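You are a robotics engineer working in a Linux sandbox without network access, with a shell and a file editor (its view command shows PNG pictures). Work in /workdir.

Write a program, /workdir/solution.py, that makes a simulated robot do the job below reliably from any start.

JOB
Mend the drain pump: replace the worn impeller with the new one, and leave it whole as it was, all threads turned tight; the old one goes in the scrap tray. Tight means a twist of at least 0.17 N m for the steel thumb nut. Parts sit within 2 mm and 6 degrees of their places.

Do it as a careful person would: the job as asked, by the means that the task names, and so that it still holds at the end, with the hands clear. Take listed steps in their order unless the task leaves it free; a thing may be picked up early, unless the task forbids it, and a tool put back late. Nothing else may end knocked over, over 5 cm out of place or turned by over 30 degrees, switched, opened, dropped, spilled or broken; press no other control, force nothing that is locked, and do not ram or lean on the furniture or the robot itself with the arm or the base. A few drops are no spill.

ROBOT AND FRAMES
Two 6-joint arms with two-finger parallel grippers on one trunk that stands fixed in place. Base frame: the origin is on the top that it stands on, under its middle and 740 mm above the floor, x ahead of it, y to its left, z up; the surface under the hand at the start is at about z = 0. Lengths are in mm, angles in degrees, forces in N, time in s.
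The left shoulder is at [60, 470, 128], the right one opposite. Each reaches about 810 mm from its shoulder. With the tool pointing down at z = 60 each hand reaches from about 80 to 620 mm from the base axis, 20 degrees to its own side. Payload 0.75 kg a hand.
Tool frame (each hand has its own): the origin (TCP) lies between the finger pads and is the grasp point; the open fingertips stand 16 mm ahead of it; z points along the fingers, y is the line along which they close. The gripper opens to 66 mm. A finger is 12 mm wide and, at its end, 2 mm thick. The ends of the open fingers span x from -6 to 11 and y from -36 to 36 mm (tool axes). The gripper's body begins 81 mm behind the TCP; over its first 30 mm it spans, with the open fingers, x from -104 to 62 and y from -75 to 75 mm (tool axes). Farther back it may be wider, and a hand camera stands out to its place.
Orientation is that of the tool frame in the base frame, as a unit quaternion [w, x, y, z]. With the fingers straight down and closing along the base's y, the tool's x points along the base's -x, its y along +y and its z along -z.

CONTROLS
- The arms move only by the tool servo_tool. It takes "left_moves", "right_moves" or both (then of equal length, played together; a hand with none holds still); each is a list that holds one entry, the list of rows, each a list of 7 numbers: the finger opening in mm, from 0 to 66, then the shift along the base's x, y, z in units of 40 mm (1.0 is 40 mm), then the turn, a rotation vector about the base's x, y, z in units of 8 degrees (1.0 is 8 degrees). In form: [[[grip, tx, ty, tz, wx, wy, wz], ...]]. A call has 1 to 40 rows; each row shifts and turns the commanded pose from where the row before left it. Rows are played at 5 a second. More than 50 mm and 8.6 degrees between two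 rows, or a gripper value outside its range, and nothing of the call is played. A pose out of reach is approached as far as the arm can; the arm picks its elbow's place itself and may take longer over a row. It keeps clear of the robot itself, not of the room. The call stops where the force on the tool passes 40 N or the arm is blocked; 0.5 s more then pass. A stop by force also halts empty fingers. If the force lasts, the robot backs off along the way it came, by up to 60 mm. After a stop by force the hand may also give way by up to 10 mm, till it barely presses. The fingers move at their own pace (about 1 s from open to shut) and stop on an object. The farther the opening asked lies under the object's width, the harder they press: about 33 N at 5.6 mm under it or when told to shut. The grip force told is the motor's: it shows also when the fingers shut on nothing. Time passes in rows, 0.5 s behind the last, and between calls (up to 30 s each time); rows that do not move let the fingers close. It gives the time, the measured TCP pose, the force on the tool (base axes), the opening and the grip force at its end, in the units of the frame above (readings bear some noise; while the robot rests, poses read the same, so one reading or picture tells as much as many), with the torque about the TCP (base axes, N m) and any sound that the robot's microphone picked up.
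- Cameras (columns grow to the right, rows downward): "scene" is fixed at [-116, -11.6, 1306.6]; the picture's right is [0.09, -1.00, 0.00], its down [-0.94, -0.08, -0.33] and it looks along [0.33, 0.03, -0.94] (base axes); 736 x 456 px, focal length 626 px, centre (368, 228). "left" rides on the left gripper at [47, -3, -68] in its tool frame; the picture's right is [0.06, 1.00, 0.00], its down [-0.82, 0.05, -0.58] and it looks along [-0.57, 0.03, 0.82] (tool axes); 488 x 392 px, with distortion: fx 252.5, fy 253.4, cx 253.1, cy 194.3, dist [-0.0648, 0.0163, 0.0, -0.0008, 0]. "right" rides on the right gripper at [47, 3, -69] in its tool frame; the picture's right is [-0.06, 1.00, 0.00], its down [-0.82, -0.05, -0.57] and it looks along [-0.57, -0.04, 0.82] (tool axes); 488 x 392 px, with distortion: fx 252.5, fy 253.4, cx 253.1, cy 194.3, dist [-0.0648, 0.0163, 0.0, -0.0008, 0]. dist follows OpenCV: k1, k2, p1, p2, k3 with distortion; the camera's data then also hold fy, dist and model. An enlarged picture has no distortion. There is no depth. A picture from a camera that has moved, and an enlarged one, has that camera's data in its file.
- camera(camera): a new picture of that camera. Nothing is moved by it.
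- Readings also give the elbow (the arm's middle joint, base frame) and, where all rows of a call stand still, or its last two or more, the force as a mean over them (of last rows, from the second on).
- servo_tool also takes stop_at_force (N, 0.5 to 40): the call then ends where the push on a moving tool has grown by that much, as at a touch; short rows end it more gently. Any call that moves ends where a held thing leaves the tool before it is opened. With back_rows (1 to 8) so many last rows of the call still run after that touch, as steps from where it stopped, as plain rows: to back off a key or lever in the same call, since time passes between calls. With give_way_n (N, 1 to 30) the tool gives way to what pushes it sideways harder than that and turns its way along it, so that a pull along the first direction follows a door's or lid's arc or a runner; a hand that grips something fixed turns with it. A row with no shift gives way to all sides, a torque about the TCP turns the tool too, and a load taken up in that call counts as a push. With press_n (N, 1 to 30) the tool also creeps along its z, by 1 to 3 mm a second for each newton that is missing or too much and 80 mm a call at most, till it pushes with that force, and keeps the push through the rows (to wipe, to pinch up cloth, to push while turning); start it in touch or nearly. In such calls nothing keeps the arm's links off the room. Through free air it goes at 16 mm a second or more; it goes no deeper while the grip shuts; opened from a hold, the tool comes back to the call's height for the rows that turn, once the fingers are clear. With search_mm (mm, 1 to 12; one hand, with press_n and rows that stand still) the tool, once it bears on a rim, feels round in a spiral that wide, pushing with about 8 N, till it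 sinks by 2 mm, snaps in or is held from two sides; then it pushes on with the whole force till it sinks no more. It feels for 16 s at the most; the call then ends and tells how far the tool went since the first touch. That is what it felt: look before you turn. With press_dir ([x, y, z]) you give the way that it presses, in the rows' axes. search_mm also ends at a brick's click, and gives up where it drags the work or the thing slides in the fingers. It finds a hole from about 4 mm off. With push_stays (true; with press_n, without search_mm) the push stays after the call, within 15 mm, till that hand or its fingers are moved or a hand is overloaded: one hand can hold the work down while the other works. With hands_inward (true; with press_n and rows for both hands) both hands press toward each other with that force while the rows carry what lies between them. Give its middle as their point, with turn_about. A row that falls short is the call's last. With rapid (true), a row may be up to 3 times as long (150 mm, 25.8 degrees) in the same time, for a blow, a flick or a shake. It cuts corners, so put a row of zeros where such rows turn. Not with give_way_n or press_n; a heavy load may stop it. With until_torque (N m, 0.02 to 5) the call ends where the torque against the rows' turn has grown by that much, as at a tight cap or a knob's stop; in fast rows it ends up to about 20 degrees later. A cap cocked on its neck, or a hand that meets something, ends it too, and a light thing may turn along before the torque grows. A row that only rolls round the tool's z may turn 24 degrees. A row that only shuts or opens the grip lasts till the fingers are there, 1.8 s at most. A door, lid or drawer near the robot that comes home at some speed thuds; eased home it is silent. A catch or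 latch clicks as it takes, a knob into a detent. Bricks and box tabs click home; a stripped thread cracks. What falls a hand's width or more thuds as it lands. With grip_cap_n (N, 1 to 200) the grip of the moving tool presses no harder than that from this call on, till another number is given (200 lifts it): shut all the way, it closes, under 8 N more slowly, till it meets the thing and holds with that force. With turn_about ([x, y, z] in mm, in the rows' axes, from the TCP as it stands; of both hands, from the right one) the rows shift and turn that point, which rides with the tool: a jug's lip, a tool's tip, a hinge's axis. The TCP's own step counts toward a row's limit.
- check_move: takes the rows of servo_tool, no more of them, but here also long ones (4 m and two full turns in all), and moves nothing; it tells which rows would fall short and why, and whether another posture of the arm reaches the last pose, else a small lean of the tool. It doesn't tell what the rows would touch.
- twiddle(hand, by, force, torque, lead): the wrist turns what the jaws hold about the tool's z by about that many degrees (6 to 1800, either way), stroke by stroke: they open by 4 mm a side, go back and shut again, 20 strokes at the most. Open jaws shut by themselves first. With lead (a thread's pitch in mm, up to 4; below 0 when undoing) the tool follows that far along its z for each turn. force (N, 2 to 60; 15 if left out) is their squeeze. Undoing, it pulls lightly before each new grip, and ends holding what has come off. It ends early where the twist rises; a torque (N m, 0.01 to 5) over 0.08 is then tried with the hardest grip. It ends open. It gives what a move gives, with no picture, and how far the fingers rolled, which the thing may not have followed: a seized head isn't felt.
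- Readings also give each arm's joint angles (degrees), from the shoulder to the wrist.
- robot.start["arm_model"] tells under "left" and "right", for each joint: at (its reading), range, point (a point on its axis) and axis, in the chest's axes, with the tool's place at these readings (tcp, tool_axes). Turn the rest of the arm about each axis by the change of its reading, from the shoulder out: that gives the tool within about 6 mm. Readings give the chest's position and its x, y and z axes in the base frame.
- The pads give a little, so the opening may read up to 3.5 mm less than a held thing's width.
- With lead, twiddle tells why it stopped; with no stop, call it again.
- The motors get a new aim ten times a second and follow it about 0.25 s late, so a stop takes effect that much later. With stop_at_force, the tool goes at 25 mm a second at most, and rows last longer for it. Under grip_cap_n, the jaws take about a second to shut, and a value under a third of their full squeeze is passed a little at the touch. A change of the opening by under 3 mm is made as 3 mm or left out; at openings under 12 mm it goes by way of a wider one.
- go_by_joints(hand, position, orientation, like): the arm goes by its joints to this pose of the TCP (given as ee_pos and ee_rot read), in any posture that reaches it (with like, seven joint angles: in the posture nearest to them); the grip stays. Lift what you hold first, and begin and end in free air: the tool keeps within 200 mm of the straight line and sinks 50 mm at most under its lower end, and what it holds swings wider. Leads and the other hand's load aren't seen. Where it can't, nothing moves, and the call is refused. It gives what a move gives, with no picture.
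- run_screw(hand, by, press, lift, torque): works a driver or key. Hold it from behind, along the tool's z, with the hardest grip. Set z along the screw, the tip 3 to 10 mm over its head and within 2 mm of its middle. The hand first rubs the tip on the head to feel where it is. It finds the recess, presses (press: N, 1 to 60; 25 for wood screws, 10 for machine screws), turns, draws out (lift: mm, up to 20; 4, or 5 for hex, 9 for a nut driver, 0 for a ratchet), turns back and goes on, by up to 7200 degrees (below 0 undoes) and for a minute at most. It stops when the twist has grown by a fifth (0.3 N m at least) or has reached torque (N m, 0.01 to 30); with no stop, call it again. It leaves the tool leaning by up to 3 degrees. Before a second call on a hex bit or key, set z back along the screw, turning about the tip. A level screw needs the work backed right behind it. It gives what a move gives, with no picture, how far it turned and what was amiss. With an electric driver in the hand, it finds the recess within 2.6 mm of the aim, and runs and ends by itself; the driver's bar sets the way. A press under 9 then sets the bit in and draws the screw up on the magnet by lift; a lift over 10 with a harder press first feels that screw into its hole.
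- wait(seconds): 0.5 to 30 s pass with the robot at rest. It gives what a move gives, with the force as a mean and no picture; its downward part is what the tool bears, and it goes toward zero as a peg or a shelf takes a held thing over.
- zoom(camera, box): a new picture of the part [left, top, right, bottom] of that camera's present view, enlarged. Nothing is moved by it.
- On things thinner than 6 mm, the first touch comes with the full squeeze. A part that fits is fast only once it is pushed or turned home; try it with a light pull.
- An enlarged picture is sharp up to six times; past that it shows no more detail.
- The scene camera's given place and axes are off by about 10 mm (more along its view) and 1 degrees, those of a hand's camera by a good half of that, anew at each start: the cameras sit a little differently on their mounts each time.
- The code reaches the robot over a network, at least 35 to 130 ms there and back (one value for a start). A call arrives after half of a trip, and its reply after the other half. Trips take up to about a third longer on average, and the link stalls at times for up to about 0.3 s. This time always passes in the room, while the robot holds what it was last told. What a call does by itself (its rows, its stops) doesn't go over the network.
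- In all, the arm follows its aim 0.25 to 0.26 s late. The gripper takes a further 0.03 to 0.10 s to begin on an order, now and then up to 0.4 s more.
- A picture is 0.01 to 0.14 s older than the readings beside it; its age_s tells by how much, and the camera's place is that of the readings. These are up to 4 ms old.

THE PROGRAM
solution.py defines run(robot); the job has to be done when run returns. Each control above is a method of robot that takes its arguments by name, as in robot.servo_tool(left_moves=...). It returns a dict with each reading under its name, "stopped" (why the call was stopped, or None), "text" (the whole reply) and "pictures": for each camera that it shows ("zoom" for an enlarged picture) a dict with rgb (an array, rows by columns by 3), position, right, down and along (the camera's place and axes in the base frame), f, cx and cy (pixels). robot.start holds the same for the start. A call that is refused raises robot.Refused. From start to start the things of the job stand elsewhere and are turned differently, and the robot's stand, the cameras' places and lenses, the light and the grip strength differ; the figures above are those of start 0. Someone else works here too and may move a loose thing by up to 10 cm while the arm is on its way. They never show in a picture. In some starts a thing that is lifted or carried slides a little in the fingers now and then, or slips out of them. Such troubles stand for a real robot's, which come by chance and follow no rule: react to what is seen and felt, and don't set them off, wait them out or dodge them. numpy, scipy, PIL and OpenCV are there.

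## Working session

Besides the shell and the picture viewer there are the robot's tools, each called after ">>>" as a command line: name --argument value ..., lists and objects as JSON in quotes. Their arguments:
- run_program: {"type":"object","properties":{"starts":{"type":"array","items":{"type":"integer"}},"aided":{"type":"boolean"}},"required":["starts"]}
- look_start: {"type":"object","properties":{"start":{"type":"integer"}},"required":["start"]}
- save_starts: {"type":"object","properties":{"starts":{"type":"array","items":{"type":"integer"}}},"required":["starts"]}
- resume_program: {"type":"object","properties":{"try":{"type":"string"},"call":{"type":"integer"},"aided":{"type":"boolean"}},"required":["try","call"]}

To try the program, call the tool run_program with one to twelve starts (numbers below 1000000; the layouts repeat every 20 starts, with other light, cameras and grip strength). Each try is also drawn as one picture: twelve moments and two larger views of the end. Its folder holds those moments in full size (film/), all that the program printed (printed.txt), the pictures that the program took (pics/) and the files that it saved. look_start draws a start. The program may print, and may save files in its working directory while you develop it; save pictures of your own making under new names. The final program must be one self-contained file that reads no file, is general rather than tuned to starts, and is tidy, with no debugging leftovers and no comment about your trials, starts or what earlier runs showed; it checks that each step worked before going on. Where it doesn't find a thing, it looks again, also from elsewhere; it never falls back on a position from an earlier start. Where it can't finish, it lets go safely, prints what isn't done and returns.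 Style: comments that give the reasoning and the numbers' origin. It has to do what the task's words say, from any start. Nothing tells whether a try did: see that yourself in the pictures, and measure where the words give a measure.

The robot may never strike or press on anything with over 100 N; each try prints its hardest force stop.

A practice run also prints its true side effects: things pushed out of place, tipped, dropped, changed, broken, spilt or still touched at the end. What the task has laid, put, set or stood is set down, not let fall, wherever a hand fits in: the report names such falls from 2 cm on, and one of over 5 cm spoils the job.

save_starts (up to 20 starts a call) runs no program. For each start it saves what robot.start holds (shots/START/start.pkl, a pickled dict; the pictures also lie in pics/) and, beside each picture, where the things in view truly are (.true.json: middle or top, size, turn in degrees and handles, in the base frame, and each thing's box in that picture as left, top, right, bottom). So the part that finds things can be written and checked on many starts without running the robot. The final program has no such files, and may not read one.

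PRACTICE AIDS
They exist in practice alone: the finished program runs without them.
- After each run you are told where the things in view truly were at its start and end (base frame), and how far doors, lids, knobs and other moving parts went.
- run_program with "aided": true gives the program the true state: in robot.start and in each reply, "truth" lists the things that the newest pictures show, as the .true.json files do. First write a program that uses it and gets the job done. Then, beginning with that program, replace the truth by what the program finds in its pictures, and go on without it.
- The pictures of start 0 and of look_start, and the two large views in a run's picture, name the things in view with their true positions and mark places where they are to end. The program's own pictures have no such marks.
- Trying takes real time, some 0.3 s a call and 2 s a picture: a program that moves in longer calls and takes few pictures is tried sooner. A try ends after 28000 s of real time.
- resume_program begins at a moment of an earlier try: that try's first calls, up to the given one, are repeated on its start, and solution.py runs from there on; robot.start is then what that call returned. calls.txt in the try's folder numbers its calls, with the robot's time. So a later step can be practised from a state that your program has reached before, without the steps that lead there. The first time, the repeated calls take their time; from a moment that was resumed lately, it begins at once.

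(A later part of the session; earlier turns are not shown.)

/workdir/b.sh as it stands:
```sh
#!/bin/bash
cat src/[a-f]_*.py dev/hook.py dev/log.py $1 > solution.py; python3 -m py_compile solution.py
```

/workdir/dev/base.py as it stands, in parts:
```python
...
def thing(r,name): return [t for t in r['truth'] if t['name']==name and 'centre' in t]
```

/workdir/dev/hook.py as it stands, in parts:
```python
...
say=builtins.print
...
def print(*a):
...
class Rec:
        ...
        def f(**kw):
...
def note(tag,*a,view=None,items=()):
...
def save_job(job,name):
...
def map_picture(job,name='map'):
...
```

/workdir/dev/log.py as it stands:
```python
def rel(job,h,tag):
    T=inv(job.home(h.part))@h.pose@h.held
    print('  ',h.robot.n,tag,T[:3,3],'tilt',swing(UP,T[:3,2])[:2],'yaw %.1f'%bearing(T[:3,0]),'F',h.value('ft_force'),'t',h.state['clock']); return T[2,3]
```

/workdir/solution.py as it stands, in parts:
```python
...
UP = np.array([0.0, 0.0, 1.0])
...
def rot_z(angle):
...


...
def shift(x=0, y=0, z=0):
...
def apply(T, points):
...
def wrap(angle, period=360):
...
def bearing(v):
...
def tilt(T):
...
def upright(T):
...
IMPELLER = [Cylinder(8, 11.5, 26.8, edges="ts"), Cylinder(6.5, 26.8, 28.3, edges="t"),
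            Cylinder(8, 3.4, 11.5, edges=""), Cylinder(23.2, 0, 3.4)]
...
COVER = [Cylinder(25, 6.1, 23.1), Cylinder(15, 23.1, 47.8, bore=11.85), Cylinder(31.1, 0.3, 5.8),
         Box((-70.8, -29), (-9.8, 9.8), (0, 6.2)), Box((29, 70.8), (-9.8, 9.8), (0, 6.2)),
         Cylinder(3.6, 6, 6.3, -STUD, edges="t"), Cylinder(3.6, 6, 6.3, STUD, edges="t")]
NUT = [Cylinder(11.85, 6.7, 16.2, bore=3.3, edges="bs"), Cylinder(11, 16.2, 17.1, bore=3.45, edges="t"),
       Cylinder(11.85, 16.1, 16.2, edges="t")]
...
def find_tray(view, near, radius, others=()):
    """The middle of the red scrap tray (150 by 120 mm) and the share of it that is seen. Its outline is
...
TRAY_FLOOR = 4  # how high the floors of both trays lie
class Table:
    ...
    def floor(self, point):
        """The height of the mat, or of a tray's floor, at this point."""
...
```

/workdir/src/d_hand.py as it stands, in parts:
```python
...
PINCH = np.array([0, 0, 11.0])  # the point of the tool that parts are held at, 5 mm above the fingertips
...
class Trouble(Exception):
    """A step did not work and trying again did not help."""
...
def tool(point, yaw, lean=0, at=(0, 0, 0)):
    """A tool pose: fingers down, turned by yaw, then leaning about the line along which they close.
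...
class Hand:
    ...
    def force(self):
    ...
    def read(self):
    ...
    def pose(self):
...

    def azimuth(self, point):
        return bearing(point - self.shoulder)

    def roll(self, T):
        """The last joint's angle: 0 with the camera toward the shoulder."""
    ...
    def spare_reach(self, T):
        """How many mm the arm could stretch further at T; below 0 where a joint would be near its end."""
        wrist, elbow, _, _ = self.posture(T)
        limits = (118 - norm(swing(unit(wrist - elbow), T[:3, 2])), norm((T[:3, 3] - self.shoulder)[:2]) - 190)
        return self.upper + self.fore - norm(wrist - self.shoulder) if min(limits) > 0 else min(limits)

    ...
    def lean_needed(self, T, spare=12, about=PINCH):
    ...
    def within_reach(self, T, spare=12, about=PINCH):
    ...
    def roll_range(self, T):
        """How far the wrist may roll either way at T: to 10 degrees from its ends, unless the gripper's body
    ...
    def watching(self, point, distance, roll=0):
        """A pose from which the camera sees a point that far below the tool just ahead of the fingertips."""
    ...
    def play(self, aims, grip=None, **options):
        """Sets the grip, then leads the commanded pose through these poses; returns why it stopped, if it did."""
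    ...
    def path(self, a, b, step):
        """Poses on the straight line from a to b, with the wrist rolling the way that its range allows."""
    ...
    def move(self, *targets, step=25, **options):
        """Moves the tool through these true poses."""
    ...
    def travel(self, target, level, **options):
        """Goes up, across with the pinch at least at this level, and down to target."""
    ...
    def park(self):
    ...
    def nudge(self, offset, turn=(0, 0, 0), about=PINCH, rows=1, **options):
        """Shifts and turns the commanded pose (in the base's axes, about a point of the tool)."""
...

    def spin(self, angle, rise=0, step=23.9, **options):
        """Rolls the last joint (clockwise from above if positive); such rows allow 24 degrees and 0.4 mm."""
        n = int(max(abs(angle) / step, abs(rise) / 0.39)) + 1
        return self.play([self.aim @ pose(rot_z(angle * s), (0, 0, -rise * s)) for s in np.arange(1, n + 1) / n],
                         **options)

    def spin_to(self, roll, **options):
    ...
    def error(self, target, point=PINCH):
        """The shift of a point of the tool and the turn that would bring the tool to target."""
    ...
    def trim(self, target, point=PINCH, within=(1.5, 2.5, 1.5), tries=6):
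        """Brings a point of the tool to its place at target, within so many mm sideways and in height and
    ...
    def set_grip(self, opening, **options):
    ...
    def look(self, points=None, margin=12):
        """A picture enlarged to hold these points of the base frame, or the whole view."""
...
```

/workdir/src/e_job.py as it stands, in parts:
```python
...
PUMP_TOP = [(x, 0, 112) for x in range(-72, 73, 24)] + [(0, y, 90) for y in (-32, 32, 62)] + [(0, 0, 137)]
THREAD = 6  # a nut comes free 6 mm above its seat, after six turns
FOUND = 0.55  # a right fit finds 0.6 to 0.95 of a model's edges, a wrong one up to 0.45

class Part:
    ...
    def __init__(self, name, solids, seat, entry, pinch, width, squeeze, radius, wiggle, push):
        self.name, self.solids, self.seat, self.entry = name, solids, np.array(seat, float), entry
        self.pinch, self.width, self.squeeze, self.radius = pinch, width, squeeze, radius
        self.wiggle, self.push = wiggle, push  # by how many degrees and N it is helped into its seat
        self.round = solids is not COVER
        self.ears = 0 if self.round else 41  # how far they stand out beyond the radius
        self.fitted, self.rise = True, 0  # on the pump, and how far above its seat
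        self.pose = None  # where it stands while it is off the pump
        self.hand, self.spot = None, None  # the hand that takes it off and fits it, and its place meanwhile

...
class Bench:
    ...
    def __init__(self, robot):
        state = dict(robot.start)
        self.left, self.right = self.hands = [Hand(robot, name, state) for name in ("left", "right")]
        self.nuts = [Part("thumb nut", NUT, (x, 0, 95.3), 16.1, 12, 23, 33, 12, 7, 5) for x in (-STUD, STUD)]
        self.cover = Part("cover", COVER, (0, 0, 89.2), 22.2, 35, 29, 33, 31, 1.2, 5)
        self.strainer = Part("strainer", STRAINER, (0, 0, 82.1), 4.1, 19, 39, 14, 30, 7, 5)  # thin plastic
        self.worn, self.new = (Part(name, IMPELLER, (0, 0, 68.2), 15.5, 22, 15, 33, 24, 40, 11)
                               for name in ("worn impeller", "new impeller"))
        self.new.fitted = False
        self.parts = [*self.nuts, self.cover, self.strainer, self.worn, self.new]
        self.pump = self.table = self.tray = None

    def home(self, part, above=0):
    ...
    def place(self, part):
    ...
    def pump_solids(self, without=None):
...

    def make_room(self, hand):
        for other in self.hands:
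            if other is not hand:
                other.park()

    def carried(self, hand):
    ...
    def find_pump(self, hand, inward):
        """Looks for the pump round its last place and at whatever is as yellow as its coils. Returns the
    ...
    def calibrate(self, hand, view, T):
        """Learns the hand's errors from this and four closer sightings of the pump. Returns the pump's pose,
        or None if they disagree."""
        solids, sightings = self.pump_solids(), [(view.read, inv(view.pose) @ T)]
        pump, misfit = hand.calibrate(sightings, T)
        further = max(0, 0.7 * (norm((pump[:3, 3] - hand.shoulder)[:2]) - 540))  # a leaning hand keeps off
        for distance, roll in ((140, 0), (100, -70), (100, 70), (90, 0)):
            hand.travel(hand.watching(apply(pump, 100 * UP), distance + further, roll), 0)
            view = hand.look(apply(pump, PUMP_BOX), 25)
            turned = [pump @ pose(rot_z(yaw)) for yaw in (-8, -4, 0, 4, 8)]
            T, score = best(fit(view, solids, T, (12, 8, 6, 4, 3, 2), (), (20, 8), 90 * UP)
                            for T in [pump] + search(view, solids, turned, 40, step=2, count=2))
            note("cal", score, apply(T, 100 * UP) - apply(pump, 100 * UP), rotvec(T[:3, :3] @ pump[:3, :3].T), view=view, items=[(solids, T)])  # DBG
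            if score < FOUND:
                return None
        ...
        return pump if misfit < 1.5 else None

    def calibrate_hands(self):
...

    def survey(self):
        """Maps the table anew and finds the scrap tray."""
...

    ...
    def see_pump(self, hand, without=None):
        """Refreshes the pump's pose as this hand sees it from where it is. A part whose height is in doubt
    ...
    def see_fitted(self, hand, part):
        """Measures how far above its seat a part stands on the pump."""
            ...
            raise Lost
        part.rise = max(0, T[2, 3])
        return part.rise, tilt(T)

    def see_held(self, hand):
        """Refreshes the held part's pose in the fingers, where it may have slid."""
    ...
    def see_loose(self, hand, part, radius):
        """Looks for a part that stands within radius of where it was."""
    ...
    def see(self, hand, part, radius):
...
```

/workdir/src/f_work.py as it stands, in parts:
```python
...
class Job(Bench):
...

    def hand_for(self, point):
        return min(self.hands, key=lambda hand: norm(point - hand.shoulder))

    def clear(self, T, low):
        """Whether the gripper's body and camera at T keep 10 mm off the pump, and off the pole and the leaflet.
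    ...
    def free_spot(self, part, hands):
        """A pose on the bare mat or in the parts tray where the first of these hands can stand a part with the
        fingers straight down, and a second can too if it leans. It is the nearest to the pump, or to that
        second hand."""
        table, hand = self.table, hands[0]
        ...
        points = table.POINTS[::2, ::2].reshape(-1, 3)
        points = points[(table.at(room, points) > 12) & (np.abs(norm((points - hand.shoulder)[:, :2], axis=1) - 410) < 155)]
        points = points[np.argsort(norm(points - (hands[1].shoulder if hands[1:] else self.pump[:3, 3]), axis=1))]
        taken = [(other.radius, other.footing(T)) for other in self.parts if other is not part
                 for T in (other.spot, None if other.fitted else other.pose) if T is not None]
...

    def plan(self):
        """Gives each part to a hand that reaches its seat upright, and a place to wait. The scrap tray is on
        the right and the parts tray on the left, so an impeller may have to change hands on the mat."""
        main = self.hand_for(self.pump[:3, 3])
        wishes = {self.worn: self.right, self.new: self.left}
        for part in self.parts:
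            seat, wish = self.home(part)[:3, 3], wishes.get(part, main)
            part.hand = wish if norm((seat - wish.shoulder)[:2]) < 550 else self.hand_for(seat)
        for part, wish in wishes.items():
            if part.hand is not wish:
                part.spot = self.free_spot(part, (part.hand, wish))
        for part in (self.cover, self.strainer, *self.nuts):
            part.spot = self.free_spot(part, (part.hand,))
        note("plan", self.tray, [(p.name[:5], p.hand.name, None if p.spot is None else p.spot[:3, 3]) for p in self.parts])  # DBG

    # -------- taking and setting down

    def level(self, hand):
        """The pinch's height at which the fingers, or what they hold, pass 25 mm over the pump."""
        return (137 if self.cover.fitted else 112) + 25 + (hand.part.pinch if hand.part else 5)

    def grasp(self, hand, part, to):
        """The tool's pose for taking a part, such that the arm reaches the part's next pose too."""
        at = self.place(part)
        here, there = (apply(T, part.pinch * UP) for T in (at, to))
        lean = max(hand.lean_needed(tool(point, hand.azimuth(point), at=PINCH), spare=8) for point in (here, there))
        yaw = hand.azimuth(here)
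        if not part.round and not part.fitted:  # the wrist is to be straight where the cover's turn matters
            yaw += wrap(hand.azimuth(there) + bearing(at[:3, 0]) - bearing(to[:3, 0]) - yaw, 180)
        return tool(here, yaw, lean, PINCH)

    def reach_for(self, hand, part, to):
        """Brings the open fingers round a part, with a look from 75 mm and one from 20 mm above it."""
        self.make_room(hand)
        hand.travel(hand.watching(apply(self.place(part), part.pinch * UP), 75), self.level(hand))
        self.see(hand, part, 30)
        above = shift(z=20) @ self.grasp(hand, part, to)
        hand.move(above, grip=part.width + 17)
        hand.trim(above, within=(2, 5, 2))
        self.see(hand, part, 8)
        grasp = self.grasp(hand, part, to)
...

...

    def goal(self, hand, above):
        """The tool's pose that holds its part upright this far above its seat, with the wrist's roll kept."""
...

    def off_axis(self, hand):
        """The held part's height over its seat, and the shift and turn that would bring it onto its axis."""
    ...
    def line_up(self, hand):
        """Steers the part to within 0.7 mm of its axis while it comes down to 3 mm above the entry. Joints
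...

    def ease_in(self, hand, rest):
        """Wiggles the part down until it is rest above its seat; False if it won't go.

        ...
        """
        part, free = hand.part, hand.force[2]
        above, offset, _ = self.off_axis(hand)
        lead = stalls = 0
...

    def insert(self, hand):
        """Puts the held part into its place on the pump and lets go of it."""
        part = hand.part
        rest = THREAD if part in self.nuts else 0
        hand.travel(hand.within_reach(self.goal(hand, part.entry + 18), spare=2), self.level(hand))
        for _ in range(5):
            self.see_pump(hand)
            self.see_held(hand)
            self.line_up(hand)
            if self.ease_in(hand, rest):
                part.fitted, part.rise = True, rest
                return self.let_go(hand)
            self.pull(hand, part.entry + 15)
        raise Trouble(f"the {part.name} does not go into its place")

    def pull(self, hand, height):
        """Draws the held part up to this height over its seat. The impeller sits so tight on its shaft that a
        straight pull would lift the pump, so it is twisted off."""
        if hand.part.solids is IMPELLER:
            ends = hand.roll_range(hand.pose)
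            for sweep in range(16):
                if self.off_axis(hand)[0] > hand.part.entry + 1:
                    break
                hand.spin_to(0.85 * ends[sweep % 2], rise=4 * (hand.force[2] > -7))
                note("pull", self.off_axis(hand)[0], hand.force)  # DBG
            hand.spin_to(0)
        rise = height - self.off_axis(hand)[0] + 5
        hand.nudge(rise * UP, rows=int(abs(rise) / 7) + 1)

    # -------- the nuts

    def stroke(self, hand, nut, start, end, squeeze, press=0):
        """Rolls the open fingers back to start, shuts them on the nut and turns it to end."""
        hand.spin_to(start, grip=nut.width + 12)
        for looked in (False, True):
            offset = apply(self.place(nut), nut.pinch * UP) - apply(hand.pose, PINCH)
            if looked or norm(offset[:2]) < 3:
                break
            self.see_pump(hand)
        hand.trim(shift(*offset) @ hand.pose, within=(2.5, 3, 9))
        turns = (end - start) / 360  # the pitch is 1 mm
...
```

View /workdir/runs/027_start15/film.png

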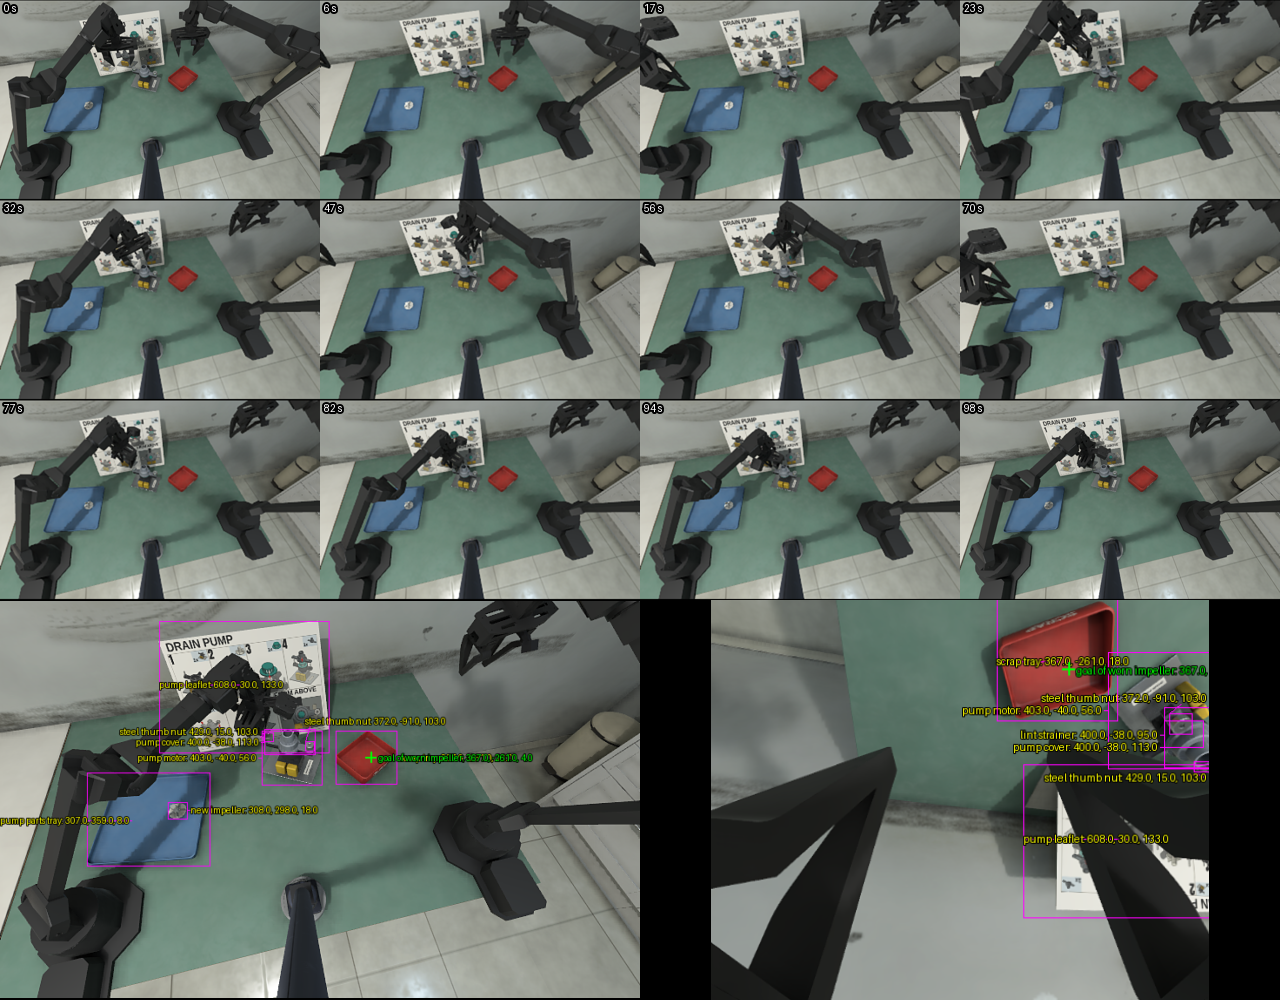

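```bash
cd /workdir && mkdir -p old/src3 && cp src/*.py old/src3/ && python3 - <<'EOF'
p='src/f_work.py'; s=open(p).read()
a=s.index("    def plan("); head=s[:a]
head=head.replace('''        fingers straight down, and a second can too if it leans. It is the nearest to the pump, or to that
        second hand."""''','''        fingers straight down, and a second can too if it leans. It is the nearest to the pump, or the
        easiest for both hands."""''')
head=head.replace('''        points = points[np.argsort(norm(points - (hands[1].shoulder if hands[1:] else self.pump[:3, 3]), axis=1))]
''','''        near = [h.shoulder for h in hands] if hands[1:] else [self.pump[:3, 3]]
        points = points[np.argsort(norm(points[:, None] - near, axis=2).max(1))]
''')
head=head.replace('''    def hand_for(self, point):
        return min(self.hands, key=lambda hand: norm(point - hand.shoulder))

''','')
s=head+'''    def plan(self):
        """Gives each part to a hand that reaches its seat upright, and a place to wait. The scrap tray is on
        the right and the parts tray on the left, so an impeller may have to change hands on the mat."""
        wishes = {self.worn: self.right, self.new: self.left}
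        for part in self.parts:
            seat, wish = self.home(part)[:3, 3], wishes.get(part, self.hand_for(self.pump[:3, 3]))
            part.hand, part.spot = wish if wish.distance(seat) < 550 else self.hand_for(seat), None
        if self.worn.fitted:
            for part, wish in wishes.items():
                if part.hand is not wish:
                    part.spot = self.free_spot(part, (part.hand, wish))
            for part in (self.cover, self.strainer, *self.nuts):
                if part.fitted or self.holder(part):
                    part.spot = self.free_spot(part, (part.hand,))
        note("plan", self.tray, [(p.name[:5], p.hand.name, None if p.spot is None else p.spot[:3, 3]) for p in self.parts])  # DBG

    # -------- taking and setting down

    def grasp(self, hand, part, to):
        """The tool's pose for taking a part, such that the arm reaches the part's next pose too."""
        at = self.place(part)
        here, there = (apply(T, part.pinch * UP) for T in (at, to))
        lean = max(hand.lean_needed(tool(point, hand.azimuth(point), at=PINCH), spare=6) for point in (here, there))
        yaw = hand.azimuth(here)
        if not part.round and not part.fitted:  # the wrist is to be straight where the cover's turn matters
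            yaw += wrap(hand.azimuth(there) + bearing(at[:3, 0]) - bearing(to[:3, 0]) - yaw, 180)
        return tool(here, yaw, lean, PINCH)

    def reach_for(self, hand, part, to):
        """Brings the open fingers round a part, with a look from 75 mm and one from 20 mm above it."""
        self.hover(hand, part, grip=part.width + 17)
        self.see(hand, part, 30)
        above = shift(z=20) @ self.grasp(hand, part, to)
        hand.move(hand.within_reach(above, spare=2))
        hand.trim(hand.within_reach(above, spare=2), within=(2, 5, 2))
        self.see(hand, part, 8)
        grasp = self.grasp(hand, part, to)
        hand.nudge(*hand.error(grasp), rows=3)
        hand.trim(grasp)

    def shut_on(self, hand, part, squeeze):
        if abs(hand.set_grip(0, grip_cap_n=squeeze) - part.width) > 2.5:
            raise Lost

    def take(self, hand, part, to):
        """Takes a part off the pump or the table, to be brought to this pose."""
        if hand.part is part:
            return
        self.reach_for(hand, part, to)
        self.shut_on(hand, part, part.squeeze)
        hand.part, hand.held = part, inv(hand.pose) @ self.place(part)
        if part.fitted:
            self.pull(hand, part.entry + 10)
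            part.fitted = False
        else:
            hand.nudge(25 * UP, rows=4)
        self.see_held(hand)

    def fetch(self, hand, part, to):
        """Gets a part into this hand. From beyond its reach the other hand passes it over on the mat."""
        other = self.other(hand)
        if part.fitted:
            beyond = part.hand is other
        else:
            beyond = other.part is part or hand.part is None and hand.distance(part.pose[:3, 3]) > 575
        if beyond:
            spot = self.free_spot(part, (part.hand, self.other(part.hand)))
            self.take(other, part, spot)
            self.put_down(other, spot[:3, 3])
        self.take(hand, part, to)

    def let_go(self, hand):
        part, hand.part = hand.part, None
        hand.set_grip(part.width + 14)
        hand.rise(32)

    def standing(self, hand, point):
        """The tool's pose, with the wrist straight, that holds its part upright with the foot at this point."""
        turn = rot_z(hand.azimuth(point) - bearing(-hand.pose[:3, 0]))
        return pose(turn @ upright(hand.pose @ hand.held)[:3, :3], point) @ inv(hand.held)

    def put_down(self, hand, point):
        """Stands the held part on a level surface at this point."""
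        part = hand.part
        hand.travel(hand.within_reach(self.standing(hand, point + 25 * UP), spare=3), self.level(hand))
        self.see_held(hand)
        hand.move(self.standing(hand, point + 12 * UP))
        hand.trim(self.standing(hand, point + 12 * UP), within=(6, 6, 2.5))
        for _ in range(3):
            # 4 mm beyond makes up for the arm's lag; the arm is soft, so that presses with some 3 N.
            above = (hand.pose @ hand.held)[2, 3] - point[2]
            note("down", above, hand.force)  # DBG
            if above < 1.5:
                break
            hand.nudge(-(above + 4) * UP, rows=int(above / 5) + 1)
        part.pose = upright(hand.pose @ hand.held)
        part.pose[2, 3] = point[2]
        self.let_go(hand)
        self.see(hand, part, 8)

    # -------- fitting

'''+s[s.index("    def goal("):s.index("    def insert(")]+'''    def insert(self, hand):
        """Puts the held part into its place on the pump and lets go of it."""
        part = hand.part
        hand.travel(hand.within_reach(self.goal(hand, part.entry + 18), spare=2), self.level(hand))
        for _ in range(5):
            self.see_pump(hand)
            self.see_held(hand)
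            self.line_up(hand)
            if self.ease_in(hand):
                part.fitted, part.rise = True, part.rest
                return self.let_go(hand)
            self.pull(hand, part.entry + 15)
        raise Trouble(f"the {part.name} does not go into its place")

    def pull(self, hand, height):
        """Draws the held part up to this height over its seat. The impeller sits so tight on its shaft that a
        straight pull would lift the pump, so it is twisted off."""
        if hand.part.solids is IMPELLER:
            ends = hand.roll_range(hand.pose)
            for sweep in range(16):
                if self.off_axis(hand)[0] > hand.part.entry + 1:
                    break
                hand.spin_to(0.85 * ends[sweep % 2], rise=4 * (hand.force[2] > -7))
                note("pull", self.off_axis(hand)[0], hand.force)  # DBG
            hand.spin_to(0)
        hand.rise(max(0, height - self.off_axis(hand)[0]) + 8)

    # -------- the nuts

    def take_hold(self, hand, nut, roll, squeeze):
        """Rolls the open fingers to this angle, centres them on the nut and shuts them."""
        hand.spin_to(roll)
        offset = apply(self.place(nut), nut.pinch * UP) - apply(hand.pose, PINCH)
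        hand.trim(shift(*offset) @ hand.pose, within=(2.2, 2.5, 9))
        self.shut_on(hand, nut, squeeze)

    def turn(self, hand, nut, angle, press=0):
        """Turns the gripped nut clockwise by this angle and follows it along its thread."""
        hand.spin(angle, rise=-PITCH * angle / 360 - press)
        note("turn", angle, hand.gap, hand.twist, hand.force)  # DBG
        if abs(hand.gap - nut.width) > 2.5:
            raise Lost

    def gauge(self, hand, nut):
        """Lets go of the nut, straightens the wrist and measures how high the nut stands."""
        hand.spin_to(0, grip=nut.width + 12)
        self.see_fitted(hand, nut)
        return nut.rise

    def unscrew(self, hand, nut):
        """Turns a nut back to the end of its thread and one turn more. The first stroke has to break it loose;
        after that a light grip keeps the arm from dragging the pump."""
        self.reach_for(hand, nut, self.place(nut))
        low, high = hand.roll_range(hand.pose)
        squeeze, beyond = 33, 0
        for _ in range(int(4 * 360 * THREAD / PITCH / (high - low))):
            self.take_hold(hand, nut, low, squeeze)
            self.turn(hand, nut, low - high)
            beyond += (high - low) * (nut.rise > THREAD - 0.6)
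            squeeze = 10 if self.gauge(hand, nut) > 0.35 else 33
            if beyond > 320:
                return hand.rise(25)
        raise Trouble("a thumb nut does not come loose")

    def run_down(self, hand, nut):
        """Turns a nut on with a light grip until it is about half a turn above its seat."""
        low, high = hand.roll_range(hand.pose)
        for _ in range(int(4 * 360 * THREAD / PITCH / (high - low))):
            if self.gauge(hand, nut) < 0.9:
                return
            self.take_hold(hand, nut, high, 10)
            self.turn(hand, nut, min(high - low, 360 * (nut.rise - 0.6) / PITCH), press=3 * (nut.rise > THREAD - 0.5))
        raise Trouble("a thumb nut does not take its thread")

    def tighten(self, hand, nut):
        """Feels for the nut's seat in short steps, then tightens it.

        Past the seat the twist grows by 0.022 N m a degree, and pads that slip round a tight nut walk off it.
        A grip of 22 N slips at 0.26 N m, which bounds the twist of the step that meets the seat.
        """
        low, high = hand.roll_range(hand.pose)
        for _ in range(6):
            hand.spin_to(high)
            hand.spin(10)
            friction = hand.twist  # the last joint's own
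            self.take_hold(hand, nut, high - 10, 22)
            while hand.twist - friction < 0.12 and hand.roll(hand.aim) > low + 45:
                self.turn(hand, nut, 16)
            if hand.twist - friction >= 0.12:
                self.shut_on(hand, nut, 33)
                for _ in range(9):
                    self.turn(hand, nut, 3)
                    if hand.twist - friction > TIGHT:
                        note("tight", hand.twist - friction, friction)  # DBG
                        return self.gauge(hand, nut)
            self.gauge(hand, nut)
        raise Trouble("a thumb nut does not get tight")

    # -------- the steps of the job; each can be taken up again after a mishap

    def set_aside(self, part):
        if part.fitted and part in self.nuts:
            self.unscrew(part.hand, part)
        if part.fitted or self.holder(part):
            self.fetch(part.hand, part, part.spot)
            self.put_down(part.hand, part.spot[:3, 3])

    def scrap(self, part):
        hand = self.right
        if part.fitted or self.holder(part) or norm((part.pose[:3, 3] - self.tray)[:2]) > 35:
            self.fetch(hand, part, shift(*self.tray))
            hand.travel(hand.watching(self.tray, 190), self.level(hand))
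            middle, share = find_tray(hand.look(), self.tray, 120, [(self.pump_solids(), self.pump), *self.carried(hand)])
            if share < 0.5:
                raise Moved
            self.tray = middle
            self.put_down(hand, middle + TRAY_FLOOR * UP)

    def put_on(self, part):
        for _ in range(4):
            if part.fitted and part.rise < part.rest + 1.2:
                return
            self.fetch(part.hand, part, self.home(part, part.entry + 5))
            self.insert(part.hand)
            self.see_fitted(part.hand, part)
        raise Trouble(f"the {part.name} does not sit right")

    def screw_on(self, nut):
        self.put_on(nut)
        self.reach_for(nut.hand, nut, self.place(nut))
        self.run_down(nut.hand, nut)
        self.tighten(nut.hand, nut)
        nut.hand.rise(25)

    def find_spare(self, part):
        if part.pose is None:
            self.find_loose(part, self.table.POINTS[self.table.blue].mean(0))

    def recover(self, part):
        """Backs off and looks anew at the pump, the table and, unless it is still held, the part."""
        for hand in self.hands:
            if hand.part and abs(hand.gap - hand.part.width) > 3:
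                hand.part.pose, hand.part = hand.pose @ hand.held, None
            if not hand.part:
                hand.set_grip(min(66, max(hand.gap, part.width) + 12))
            hand.park()
        self.find_pump_again(part)
        self.survey()
        if not self.holder(part) and not self.on_pump(part):
            self.find_loose(part, self.pump[:3, 3] if part.pose is None else part.pose[:3, 3])
        self.plan()

    def do(self, step, part):
        for attempt in range(6):
            try:
                if attempt:
                    self.recover(part)
                return step(part)
            except (Lost, Moved):
                trace()  # DBG
                continue
        raise Trouble(f"the {part.name} keeps getting away")

    def mend(self):
        self.calibrate_hands()
        self.survey()
        self.plan()
        steps = [(self.find_spare, self.new),
                 *((self.set_aside, part) for part in (*self.nuts, self.cover, self.strainer)),
                 (self.scrap, self.worn),
                 *((self.put_on, part) for part in (self.new, self.strainer, self.cover)),
                 *((self.screw_on, nut) for nut in self.nuts)]
        for k, (step, part) in enumerate(steps):
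            stage(self, k, step.__name__, part)  # DBG
            self.do(step, part)
        for hand in self.hands:
            hand.park()


'''
s=s.replace('''    def ease_in(self, hand, rest):
        """Wiggles the part down until it is rest above its seat; False if it won't go.''','''    def ease_in(self, hand):
        """Wiggles the part down as far as it can go without being screwed; False if it won't.''')
s=s.replace("        part, free = hand.part, hand.force[2]\n","        part, rest, free = hand.part, hand.part.rest, hand.force[2]\n")
s=s.replace("(np.abs(norm((points - hand.shoulder)[:, :2], axis=1) - 410) < 155)","(np.abs(hand.distance(points) - 410) < 155)")
open(p,'w').write(s)

p='src/d_hand.py'; s=open(p).read()
s=s.replace('''    def azimuth(self, point):
''','''    def distance(self, points):
        return norm((points - self.shoulder)[..., :2], axis=-1)

    def azimuth(self, point):
''')
s=s.replace("norm((T[:3, 3] - self.shoulder)[:2]) - 190","self.distance(T[:3, 3]) - 190")
s=s.replace('''    def spin(self, angle''','''    def rise(self, height):
        """Goes straight up; at the edge of its reach the tool leans as it goes."""
        top = shift(z=height) @ self.aim
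        self.play(self.path(self.aim, self.within_reach(top, spare=min(2, self.spare_reach(self.aim))), 7))

    def spin(self, angle''')
open(p,'w').write(s)

p='src/e_job.py'; s=open(p).read()
s=s.replace('''THREAD = 6  # a nut comes free 6 mm above its seat, after six turns
''','''PITCH, THREAD = 1, 6  # a nut comes free 6 mm above its seat, after six turns
TIGHT = 0.28  # the 0.17 N m that are asked, and a margin for a reading that is good to 0.05
''')
s=s.replace('''        self.round = solids is not COVER
''','''        self.rest = THREAD if solids is NUT else 0  # how far above its seat it stands when it is put on
        self.round = solids is not COVER
''')
s=s.replace("15.5, 22, 15, 33, 24, 40, 11)","15.5, 20.5, 15, 33, 24, 40, 11)").replace("16.1, 12, 23, 33, 12, 7, 5)","16.1, 11, 23, 33, 12, 7, 5)")
s=s.replace('''    def make_room(self, hand):
        for other in self.hands:
            if other is not hand:
                other.park()
''','''    def other(self, hand):
        return self.right if hand is self.left else self.left

    def hand_for(self, point):
        return min(self.hands, key=lambda hand: hand.distance(point))

    def holder(self, part):
        return next((hand for hand in self.hands if hand.part is part), None)

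    def level(self, hand):
        """The pinch's height at which the fingers, or what they hold, pass 25 mm over the pump."""
        return (137 if self.cover.fitted else 112) + 25 + (hand.part.pinch if hand.part else 5)

    def hover(self, hand, part, **options):
        self.other(hand).park()
        hand.travel(hand.watching(apply(self.place(part), part.pinch * UP), 75), self.level(hand), **options)
''')
s=s.replace("self.make_room(hand)","self.other(hand).park()")
s=s.replace("(norm((pump[:3, 3] - hand.shoulder)[:2]) - 540)","(hand.distance(pump[:3, 3]) - 540)")
s=s.replace('''    def survey(self):''','''    def find_pump_again(self, part):
        """Finds the pump after a mishap with this part, which may or may not be on it."""
        for hand, _ in itertools.product(sorted(self.hands, key=lambda hand: hand is not part.hand), range(2)):
            found = self.find_pump(hand, 55)
            if found:
                self.pump = upright(found[1])
                self.pump[2, 3] = 0
                return
            part.fitted = not part.fitted
        raise Trouble("the pump is not to be seen")

    def survey(self):''')
s=s.replace('''        part.rise = max(0, T[2, 3])
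        return part.rise, tilt(T)
''','''        part.rise = max(0, T[2, 3])
''')
s=s.rstrip('\n')+'''

    def on_pump(self, part):
        """Looks whether a part that has got away is in or over its seat."""
        part.fitted, part.rise = True, 0
        self.hover(part.hand, part)
        try:
            self.see_fitted(part.hand, part)
        except Lost:
            part.fitted = False
        return part.fitted

    def find_loose(self, part, near):
        """Takes a close look at the small things in the table's map, the nearest to this point first."""
        seen = [other.pose[:3, 3] for other in self.parts
                if other is not part and not other.fitted and other.pose is not None]
        for middle, _ in sorted(self.table.things, key=lambda thing: norm(thing[0] - near)):
            hand = self.hand_for(middle)
            if 230 < hand.distance(middle) < 650 and all(norm(middle - point) > 30 for point in seen):
                seen.append(middle)
                part.pose = shift(*middle[:2], self.table.floor(middle))
                self.other(hand).park()
                hand.travel(hand.watching(middle, 160), self.level(hand))
                if self.see_loose(hand, part, 45):
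                    return
        raise Trouble(f"the {part.name} is not to be found standing on the table")


'''
open(p,'w').write(s)
EOF
cat >> dev/hook.py <<'EOF'
def trace():
    import traceback; t=traceback.extract_tb(sys.exc_info()[2]); m='MISHAP %d %s %s'%(Rec.me.n,sys.exc_info()[0].__name__,'>'.join(f.name for f in t)); print(m); say(m)
import sys
def stage(job,k,name,part):
    save_job(job,str(k)); print('=== STAGE',k,name,part.name,Rec.me.n,'%.0f'%Rec.me.clock); Rec.stage=(k,name,part.name)
    if k==0: map_picture(job)
EOF
cat > dev/full.py <<'EOF'
@guarded
def run(robot):
    robot=Rec(robot); job=Job(robot); t0=time.time()
    try: job.mend(); say('DONE')
    except Trouble as e: say('TROUBLE',e,getattr(Rec,'stage',''),robot.n); print('TROUBLE',e); save_job(job,'end')
    print('real',time.time()-t0)
EOF
./b.sh dev/full.py && python3 dev/t4.py; python3 -m pyflakes solution.py 2>&1 | head
```

```text
python3.13: No module named pyflakes
```

```bash
cd /workdir && sed -i 's/            part.fitted = not part.fitted/            part.fitted = not (part.fitted or self.holder(part))/' src/e_job.py && ./b.sh dev/full.py; nproc
```

```text
2
```

>>> run_program --starts '[3,13,14,15]' --aided true

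```text
start 3: the program ran to its end; ended at 472 s after 324 calls; force stops 0; side effects: worn impeller is still touched; picture: runs/028_start3/film.png
truly, at the start (base frame, mm): pump motor middle [328.0, 104.0, 56.0], turned -115.0 degrees; new impeller middle [329.0, 341.0, 18.0], turned -94.0 degrees; lint strainer middle [324.0, 105.0, 95.0], turned -115.0 degrees; pump cover middle [324.0, 105.0, 113.0], turned -115.0 degrees; steel thumb nut middle [350.0, 160.0, 103.0], turned -115.0 degrees; steel thumb nut middle [299.0, 51.0, 103.0], turned -115.0 degrees; scrap tray top [406.0, -217.0, 4.0], turned -109.0 degrees; scrap tray middle [406.0, -217.0, 18.0], turned -109.0 degrees; pump parts tray middle [324.0, 401.0, 8.0], turned -94.0 degrees; pump leaflet middle [606.0, 120.0, 133.0], turned -95.0 degrees
truly, at the end (base frame, mm): pump motor middle [327.0, 104.0, 56.0], turned -115.0 degrees; new impeller middle [329.0, 341.0, 18.0], turned -94.0 degrees; lint strainer middle [267.0, -53.0, 13.0], turned -129.0 degrees; pump cover middle [212.0, 146.0, 24.0], turned -126.0 degrees; steel thumb nut middle [394.0, 416.0, 13.0], turned 70.0 degrees; steel thumb nut middle [323.0, 440.0, 13.0], turned 77.0 degrees; worn impeller middle [356.0, -250.0, 167.0], turned -178.0 degrees; scrap tray top [406.0, -217.0, 4.0], turned -109.0 degrees; scrap tray middle [406.0, -217.0, 18.0], turned -109.0 degrees; pump parts tray middle [324.0, 401.0, 8.0], turned -94.0 degrees
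MISHAP 254 Moved do>scrap
MISHAP 268 Moved do>scrap
MISHAP 282 Moved do>scrap
MISHAP 296 Moved do>scrap
MISHAP 310 Moved do>scrap
MISHAP 324 Moved do>scrap
TROUBLE the worn impeller keeps getting away (5, 'scrap', 'worn impeller') 324

start 13: the program ran to its end; ended at 514 s after 331 calls; force stops 0; side effects: worn impeller is still touched; picture: runs/028_start13/film.png
truly, at the start (base frame, mm): pump motor middle [224.0, -141.0, 56.0], turned -61.0 degrees; new impeller middle [306.0, 217.0, 18.0], turned -90.0 degrees; lint strainer middle [221.0, -143.0, 95.0], turned -61.0 degrees; pump cover middle [221.0, -143.0, 113.0], turned -61.0 degrees; steel thumb nut middle [192.0, -90.0, 103.0], turned -61.0 degrees; steel thumb nut middle [250.0, -195.0, 103.0], turned -61.0 degrees; scrap tray top [272.0, -342.0, 4.0], turned -88.0 degrees; pump parts tray middle [297.0, 277.0, 8.0], turned -90.0 degrees; scrap tray middle [272.0, -342.0, 18.0], turned -88.0 degrees; pump leaflet middle [509.0, -129.0, 133.0], turned -75.0 degrees
truly, at the end (base frame, mm): pump motor middle [223.0, -142.0, 56.0], turned -62.0 degrees; new impeller middle [306.0, 217.0, 18.0], turned -90.0 degrees; lint strainer middle [169.0, 52.0, 13.0], turned -49.0 degrees; pump cover middle [420.0, -441.0, 24.0], turned -124.0 degrees; steel thumb nut middle [395.0, -298.0, 9.0], turned -6.0 degrees; steel thumb nut middle [532.0, -412.0, 9.0], turned 8.0 degrees; worn impeller middle [182.0, -310.0, 430.0], turned -44.0 degrees; scrap tray top [272.0, -342.0, 4.0], turned -88.0 degrees; pump parts tray middle [297.0, 277.0, 8.0], turned -90.0 degrees; scrap tray middle [272.0, -342.0, 18.0], turned -88.0 degrees
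MISHAP 237 Moved do>scrap
MISHAP 251 Moved do>scrap
MISHAP 271 Moved do>scrap
MISHAP 291 Moved do>scrap
MISHAP 311 Moved do>scrap
MISHAP 331 Moved do>scrap
TROUBLE the worn impeller keeps getting away (5, 'scrap', 'worn impeller') 331

start 14: the program ran to its end; ended at 568 s after 389 calls; force stops 0; side effects: worn impeller was dropped, not set down; picture: runs/028_start14/film.png
truly, at the start (base frame, mm): pump motor middle [235.0, 12.0, 56.0], turned -157.0 degrees; new impeller middle [368.0, 311.0, 18.0], turned -81.0 degrees; lint strainer middle [234.0, 15.0, 95.0], turned -157.0 degrees; pump cover middle [234.0, 15.0, 113.0], turned -157.0 degrees; steel thumb nut middle [289.0, 39.0, 103.0], turned -157.0 degrees; steel thumb nut middle [179.0, -8.0, 103.0], turned -157.0 degrees; scrap tray top [417.0, -258.0, 4.0], turned -72.0 degrees; scrap tray middle [417.0, -258.0, 18.0], turned -72.0 degrees; pump leaflet middle [610.0, 50.0, 133.0], turned -90.0 degrees; pump parts tray middle [348.0, 368.0, 8.0], turned -81.0 degrees
truly, at the end (base frame, mm): pump motor middle [220.0, 29.0, 56.0], turned -168.0 degrees; new impeller middle [368.0, 311.0, 18.0], turned -81.0 degrees; lint strainer middle [360.0, 108.0, 13.0], turned -148.0 degrees; pump cover middle [194.0, 125.0, 24.0], turned -168.0 degrees; steel thumb nut middle [395.0, 21.0, 9.0], turned -30.0 degrees; steel thumb nut middle [402.0, 188.0, 9.0], turned -51.0 degrees; worn impeller middle [346.0, -329.0, 14.0], turned 74.0 degrees; scrap tray top [417.0, -258.0, 4.0], turned -72.0 degrees; pump leaflet middle [610.0, 50.0, 133.0], turned -90.0 degrees; scrap tray middle [417.0, -258.0, 18.0], turned -72.0 degrees
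MISHAP 299 Moved do>scrap
MISHAP 313 Moved do>scrap
MISHAP 327 Moved do>scrap
MISHAP 340 Lost do>scrap>travel>move>play
MISHAP 369 Lost do>scrap>fetch>take>reach_for>see
MISHAP 389 Lost do>scrap>fetch>take>reach_for>see
TROUBLE the worn impeller keeps getting away (5, 'scrap', 'worn impeller') 389

start 15: the program ran to its end; ended at 404 s after 261 calls; force stops 0; side effects: drain nut is still touched; picture: runs/028_start15/film.png
truly, at the start (base frame, mm): pump motor middle [402.0, -40.0, 56.0], turned -118.0 degrees; new impeller middle [308.0, 298.0, 18.0], turned -98.0 degrees; lint strainer middle [399.0, -38.0, 95.0], turned -118.0 degrees; pump cover middle [399.0, -38.0, 113.0], turned -118.0 degrees; steel thumb nut middle [427.0, 15.0, 103.0], turned -118.0 degrees; steel thumb nut middle [371.0, -91.0, 103.0], turned -118.0 degrees; scrap tray top [367.0, -261.0, 4.0], turned -59.0 degrees; scrap tray middle [367.0, -261.0, 18.0], turned -59.0 degrees; pump leaflet middle [608.0, 30.0, 133.0], turned -89.0 degrees; pump parts tray middle [307.0, 359.0, 8.0], turned -98.0 degrees
truly, at the end (base frame, mm): pump motor middle [410.0, -39.0, 56.0], turned -121.0 degrees; new impeller middle [308.0, 298.0, 18.0], turned -98.0 degrees; lint strainer middle [407.0, -37.0, 95.0], turned -121.0 degrees; pump cover middle [407.0, -37.0, 113.0], turned -121.0 degrees; steel thumb nut middle [437.0, 15.0, 109.0], turned 20.0 degrees; steel thumb nut middle [376.0, -88.0, 103.0], turned -121.0 degrees; scrap tray top [367.0, -261.0, 4.0], turned -59.0 degrees; pump leaflet middle [608.0, 30.0, 133.0], turned -89.0 degrees; scrap tray middle [367.0, -261.0, 18.0], turned -59.0 degrees; pump parts tray middle [307.0, 359.0, 8.0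], turned -98.0 degrees
MISHAP 57 Lost do>set_aside>unscrew>take_hold>shut_on
MISHAP 88 Lost do>set_aside>unscrew>turn
MISHAP 133 Lost do>set_aside>unscrew>take_hold>shut_on
MISHAP 173 Lost do>set_aside>unscrew>take_hold>shut_on
MISHAP 234 Lost do>set_aside>unscrew>turn
MISHAP 261 Lost do>set_aside>unscrew>turn
TROUBLE the thumb nut keeps getting away (1, 'set_aside', 'thumb nut') 261
```

```bash
cd /workdir; cat > dev/lg.sh <<'EOF'
#!/bin/bash
# lg.sh run_dir from to [grep -v pattern]
awk -v a=$2 -v b=$3 '{n=$1+0; if ($1 ~ /^[0-9]+$/) cur=n; if (cur>=a && cur<=b) print}' runs/$1/log.txt | grep -v "${4:-CKPT}" | sed 's/  */ /g; s/\[ /[/g; s/ \]/]/g' | cut -c1-170
EOF
chmod +x dev/lg.sh; dev/lg.sh 028_start3 42 256 'CKPT\| pump \|trim'; echo; dev/lg.sh 028_start15 44 135 'CKPT\|tray'
```

```text
42 70 tray [417.2 -213.6 0.] 0.01
42 70 plan [402. -216. 0.] [('thumb', 'left', array([392., 416., 4.])), ('thumb', 'left', array([320., 440., 4.])), ('cover', 'left', array([208., 144., 0.])), ('strai', 
=== STAGE 0 find_spare new impeller 42 70
44 73 loose new impeller 0.87 [325.98 341.79 3.22] [-8.31 -19.14 3.22]
=== STAGE 1 set_aside thumb nut 44 73
55 87 turn -330 22.4 -0.07 [1.9 -0.5 -0.1]
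57 90 fitted thumb nut 0.94 [-0.2 0.18 0.95] 0.68
64 100 turn -330 23.1 -0.11 [0.6 0.5 1.1]
66 103 fitted thumb nut 0.96 [-0.22 0.27 1.95] 0.56
70 111 turn -330 23.1 -0.06 [-1.8 1.6 -2.1]
72 113 fitted thumb nut 0.95 [-0.09 0.21 2.97] 0.34
76 122 turn -330 22.9 -0.07 [1. -0.8 -2.2]
78 124 fitted thumb nut 0.96 [-0.09 0.22 3.78] 0.25
81 132 turn -330 23.1 -0.09 [0.9 0.2 0.5]
83 134 fitted thumb nut 0.95 [-0.27 0.3 4.67] 0.64
86 141 turn -330 23.4 -0.08 [0.5 -0.9 -0.9]
88 144 fitted thumb nut 0.96 [-0.16 0.25 5.65] 0.36
91 151 turn -330 23.4 -0.0 [-0.9 -0.4 0.2]
93 154 fitted thumb nut 0.94 [-0.2 0.04 5.99] 0.39
103 163 held 0.79 [-0.42 0.06 10.57] [0.29 -0.79 0.]
105 166 held 0.79 [-0.37 0.09 10.51] [0.12 -0.64 0.]
106 167 down 15.95 [-1. 0. 0.8]
107 169 down -0.56 [-3.3 0.2 12.8]
110 172 loose thumb nut 0.74 [390.85 417.19 3.98] [-0.26 0.21 -0.02]
=== STAGE 2 set_aside thumb nut 110 172
121 188 turn -330 22.1 -0.08 [1.3 -1.1 -1.9]
123 190 fitted thumb nut 0.95 [-0.07 0.06 1.14] 0.33
126 198 turn -330 22.9 -0.07 [1.1 -0.9 -2.5]
128 200 fitted thumb nut 0.92 [-0.02 0.04 1.91] 0.52
131 207 turn -330 22.9 -0.04 [0.6 1.2 -3.]
133 210 fitted thumb nut 0.94 [-0.02 0.1 2.77] 0.28
136 217 turn -330 22.9 -0.08 [-0.3 2.3 -2.2]
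138 220 fitted thumb nut 0.94 [-0. 0.2 3.61] 0.23
141 227 turn -330 22.9 -0.08 [0.6 1.2 -3.]
143 229 fitted thumb nut 0.94 [0.1 0.22 4.45] 0.39
146 237 turn -330 22.9 -0.07 [1. -0.5 -1.2]
148 239 fitted thumb nut 0.95 [0.03 0.12 5.63] 0.38
151 247 turn -330 22.9 -0.05 [-0.3 0.9 -0.6]
153 249 fitted thumb nut 0.92 [-0.03 0.05 5.88] 0.31
164 259 held 0.79 [0.48 0.08 9.74] [0.07 -0.31 0.]
166 264 held 0.84 [0.54 0.14 9.74] [-0.24 0.07 0.]
168 265 down 14.9 [0. 0.1 2.5]
169 266 down -0.51 [-5.5 -0.4 19.5]
172 270 loose thumb nut 0.82 [320.13 441.24 3.99] [-0.04 0.27 -0.01]
=== STAGE 3 set_aside cover 172 270
182 281 held 0.85 [0.95 0.12 11.46] [0.17 0.01 -0.]
184 284 held 0.84 [0.99 0.07 11.32] [0.15 -0.19 0.]
185 285 down 17.82 [0.5 -0.2 0.7]
186 286 down 0.56 [-1.6 2. 11.3]
189 290 loose cover 0.93 [209.25 146.21 0.23] [0.6 -0.12 0.23]
=== STAGE 4 set_aside strainer 189 290
200 300 held 0.9 [0.12 0.12 9.24] [-0.12 -1.32 0.]
202 303 held 0.92 [0.11 0.13 9.42] [-0.1 -1.33 0.]
203 304 down 13.51 [0.5 -0.4 0.9]
204 305 down 0.5 [-0.1 -2.3 10.1]
207 309 loose strainer 0.91 [263.96 -53.32 0.4] [0.08 -0.26 0.4]
=== STAGE 5 scrap worn impeller 207 309
222 326 pull 2.82 [-2.2 1.2 -0.3]
223 329 pull 5.93 [0. 0.4 -0.8]
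224 332 pull 8.03 [-0.4 1.1 -1.5]
225 335 pull 10.54 [-0.3 0.3 -2.]
226 338 pull 14.24 [0.2 -0.7 -1.]
227 340 pull 16.55 [1.3 0.1 -1.6]
230 344 held 0.96 [0.49 0.13 12.39] [-0.1 -0.06 0.]
232 346 held 0.95 [0.62 0.11 12.27] [0. 0.02 -0.]
233 347 down 14.22 [1. -1. 0.9]
234 348 down 1.79 [0.1 2.4 13.5]
235 349 down 1.66 [-0.9 3.1 17.4]
239 353 loose worn impeller 0.94 [163.02 0.71 1.45] [-0.19 1.3 1.45]
242 362 loose worn impeller 0.89 [163.91 -2.18 0.97] [0.89 -2.88 -0.48]
246 364 loose worn impeller 0.85 [164.12 -2.38 0.49] [0.22 -0.2 -0.48]
252 370 held 0.87 [-0.25 -0.02 9.87] [-0.02 0.14 0.]
254 374 tray [406. -216. 0.] 0.35
MISHAP 254 Moved do>scrap

44 77 loose new impeller 0.92 [304.59 301.21 6.1] [-7.75 -21.31 2.1]
=== STAGE 1 set_aside thumb nut 44 77
46 81 pump 0.94 [0.66 -0.51 0.17] [-0.14 0.1 0.18]
48 84 trim 1 [-0.7 1.22 -1.26] [-0.02 -0.19 -0.2]
49 84 pump 0.93 [1.79 -2.48 1.92] [0.04 -0.03 0.05]
53 88 trim 3 [-0.5 0.02 1.48] [-0.25 -0.15 0.57]
56 92 trim 2 [0.11 -1.22 -2.35] [0.13 0.08 0.47]
MISHAP 57 Lost do>set_aside>unscrew>take_hold>shut_on
62 105 found 0.92 [399.96 -37.42 32.1] [397.34 -35.24 0.83] -117.63 0.21
72 122 pump 0.94 [0.83 0.45 0.12] [-0.09 0. -0.04]
72 122 fitted thumb nut 0.94 [-0.09 0.07 -0.09] 0.29
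72 122 plan [366. -256. 0.] [('thumb', 'left', array([368., 128., 0.])), ('thumb', 'right', array([208., 72., 0.])), ('cover', 'right', array([288., 16., 0.])), ('strai',
74 124 pump 0.95 [-0.15 -0.21 -0.04] [-0.08 -0. -0.08]
 [76 servo_tool] left hand out of reach, approached as far as the arm can: row 1 (row 1: the arm is stretched; short by 5.0 mm and 0.0 degrees)
 [78 servo_tool] left hand out of reach, approached as far as the arm can: row 1 (row 1: the arm is stretched; short by 7.0 mm and 0.0 degrees)
 [79 servo_tool] left hand out of reach, approached as far as the arm can: row 1 (row 1: the arm is stretched; short by 4.0 mm and 0.0 degrees)
80 130 trim 5 [0.12 -0.82 4.12] [-0.79 -0.71 -0.2]
81 130 pump 0.91 [3.08 -3.22 3.94] [-0.43 -0.35 0.07]
83 134 trim 1 [0.57 -0.57 2.43] [-0.18 -0.05 0.23]
86 138 trim 2 [-0.6 0.82 1.25] [0.35 0.37 0.19]
 [88 servo_tool] stopped in row 11 (left hand): the held thing left the tool; the commanded pose is now the measured one
88 143 turn -330 0.0 0.01 [3.9 -4.9 5.]
MISHAP 88 Lost do>set_aside>unscrew>turn
94 152 found 0.91 [401.72 -39.29 34.03] [405.05 -37.44 0.46] -123.56 0.1
104 170 pump 0.94 [0.32 -0.78 0.32] [-0.06 -0.02 -0.15]
104 170 fitted thumb nut 0.9 [-0.18 0.18 0.36] 0.57
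104 170 plan [366. -256. 0.] [('thumb', 'left', array([376., 120., 0.])), ('thumb', 'right', array([216., 64., 0.])), ('cover', 'right', array([296., 16., 0.])), ('strai'
106 172 pump 0.94 [-0.02 -0.13 0.18] [-0.02 0.08 -0.02]
109 175 trim 2 [0.88 -1.46 2.44] [-0.77 -0.51 -0.14]
110 175 pump 0.94 [0.63 -0.43 -0.27] [0.1 -0.03 -0.01]
113 178 trim 2 [-0.18 1. -0.29] [0.23 0.17 0.11]
116 182 trim 2 [1.19 0.22 2.1] [-0.71 -0.61 0.5]
118 187 turn -330 22.3 -0.07 [3.8 -3.5 4.5]
120 190 pump 0.93 [-0.37 0.78 0.18] [-0.09 0.13 1.07]
120 190 fitted thumb nut 0.87 [-0.25 0.02 1.51] 0.41
123 198 turn -330 23.0 -0.08 [-2.6 2.7 -3.2]
125 200 pump 0.91 [1.23 -0.19 0.03] [0. -0.18 -0.92]
125 200 fitted thumb nut 0.87 [-0.31 0.07 2.38] 0.47
132 208 trim 5 [2. 0.84 -9.29] [0.32 0.26 0.24]
MISHAP 133 Lost do>set_aside>unscrew>take_hold>shut_on
```

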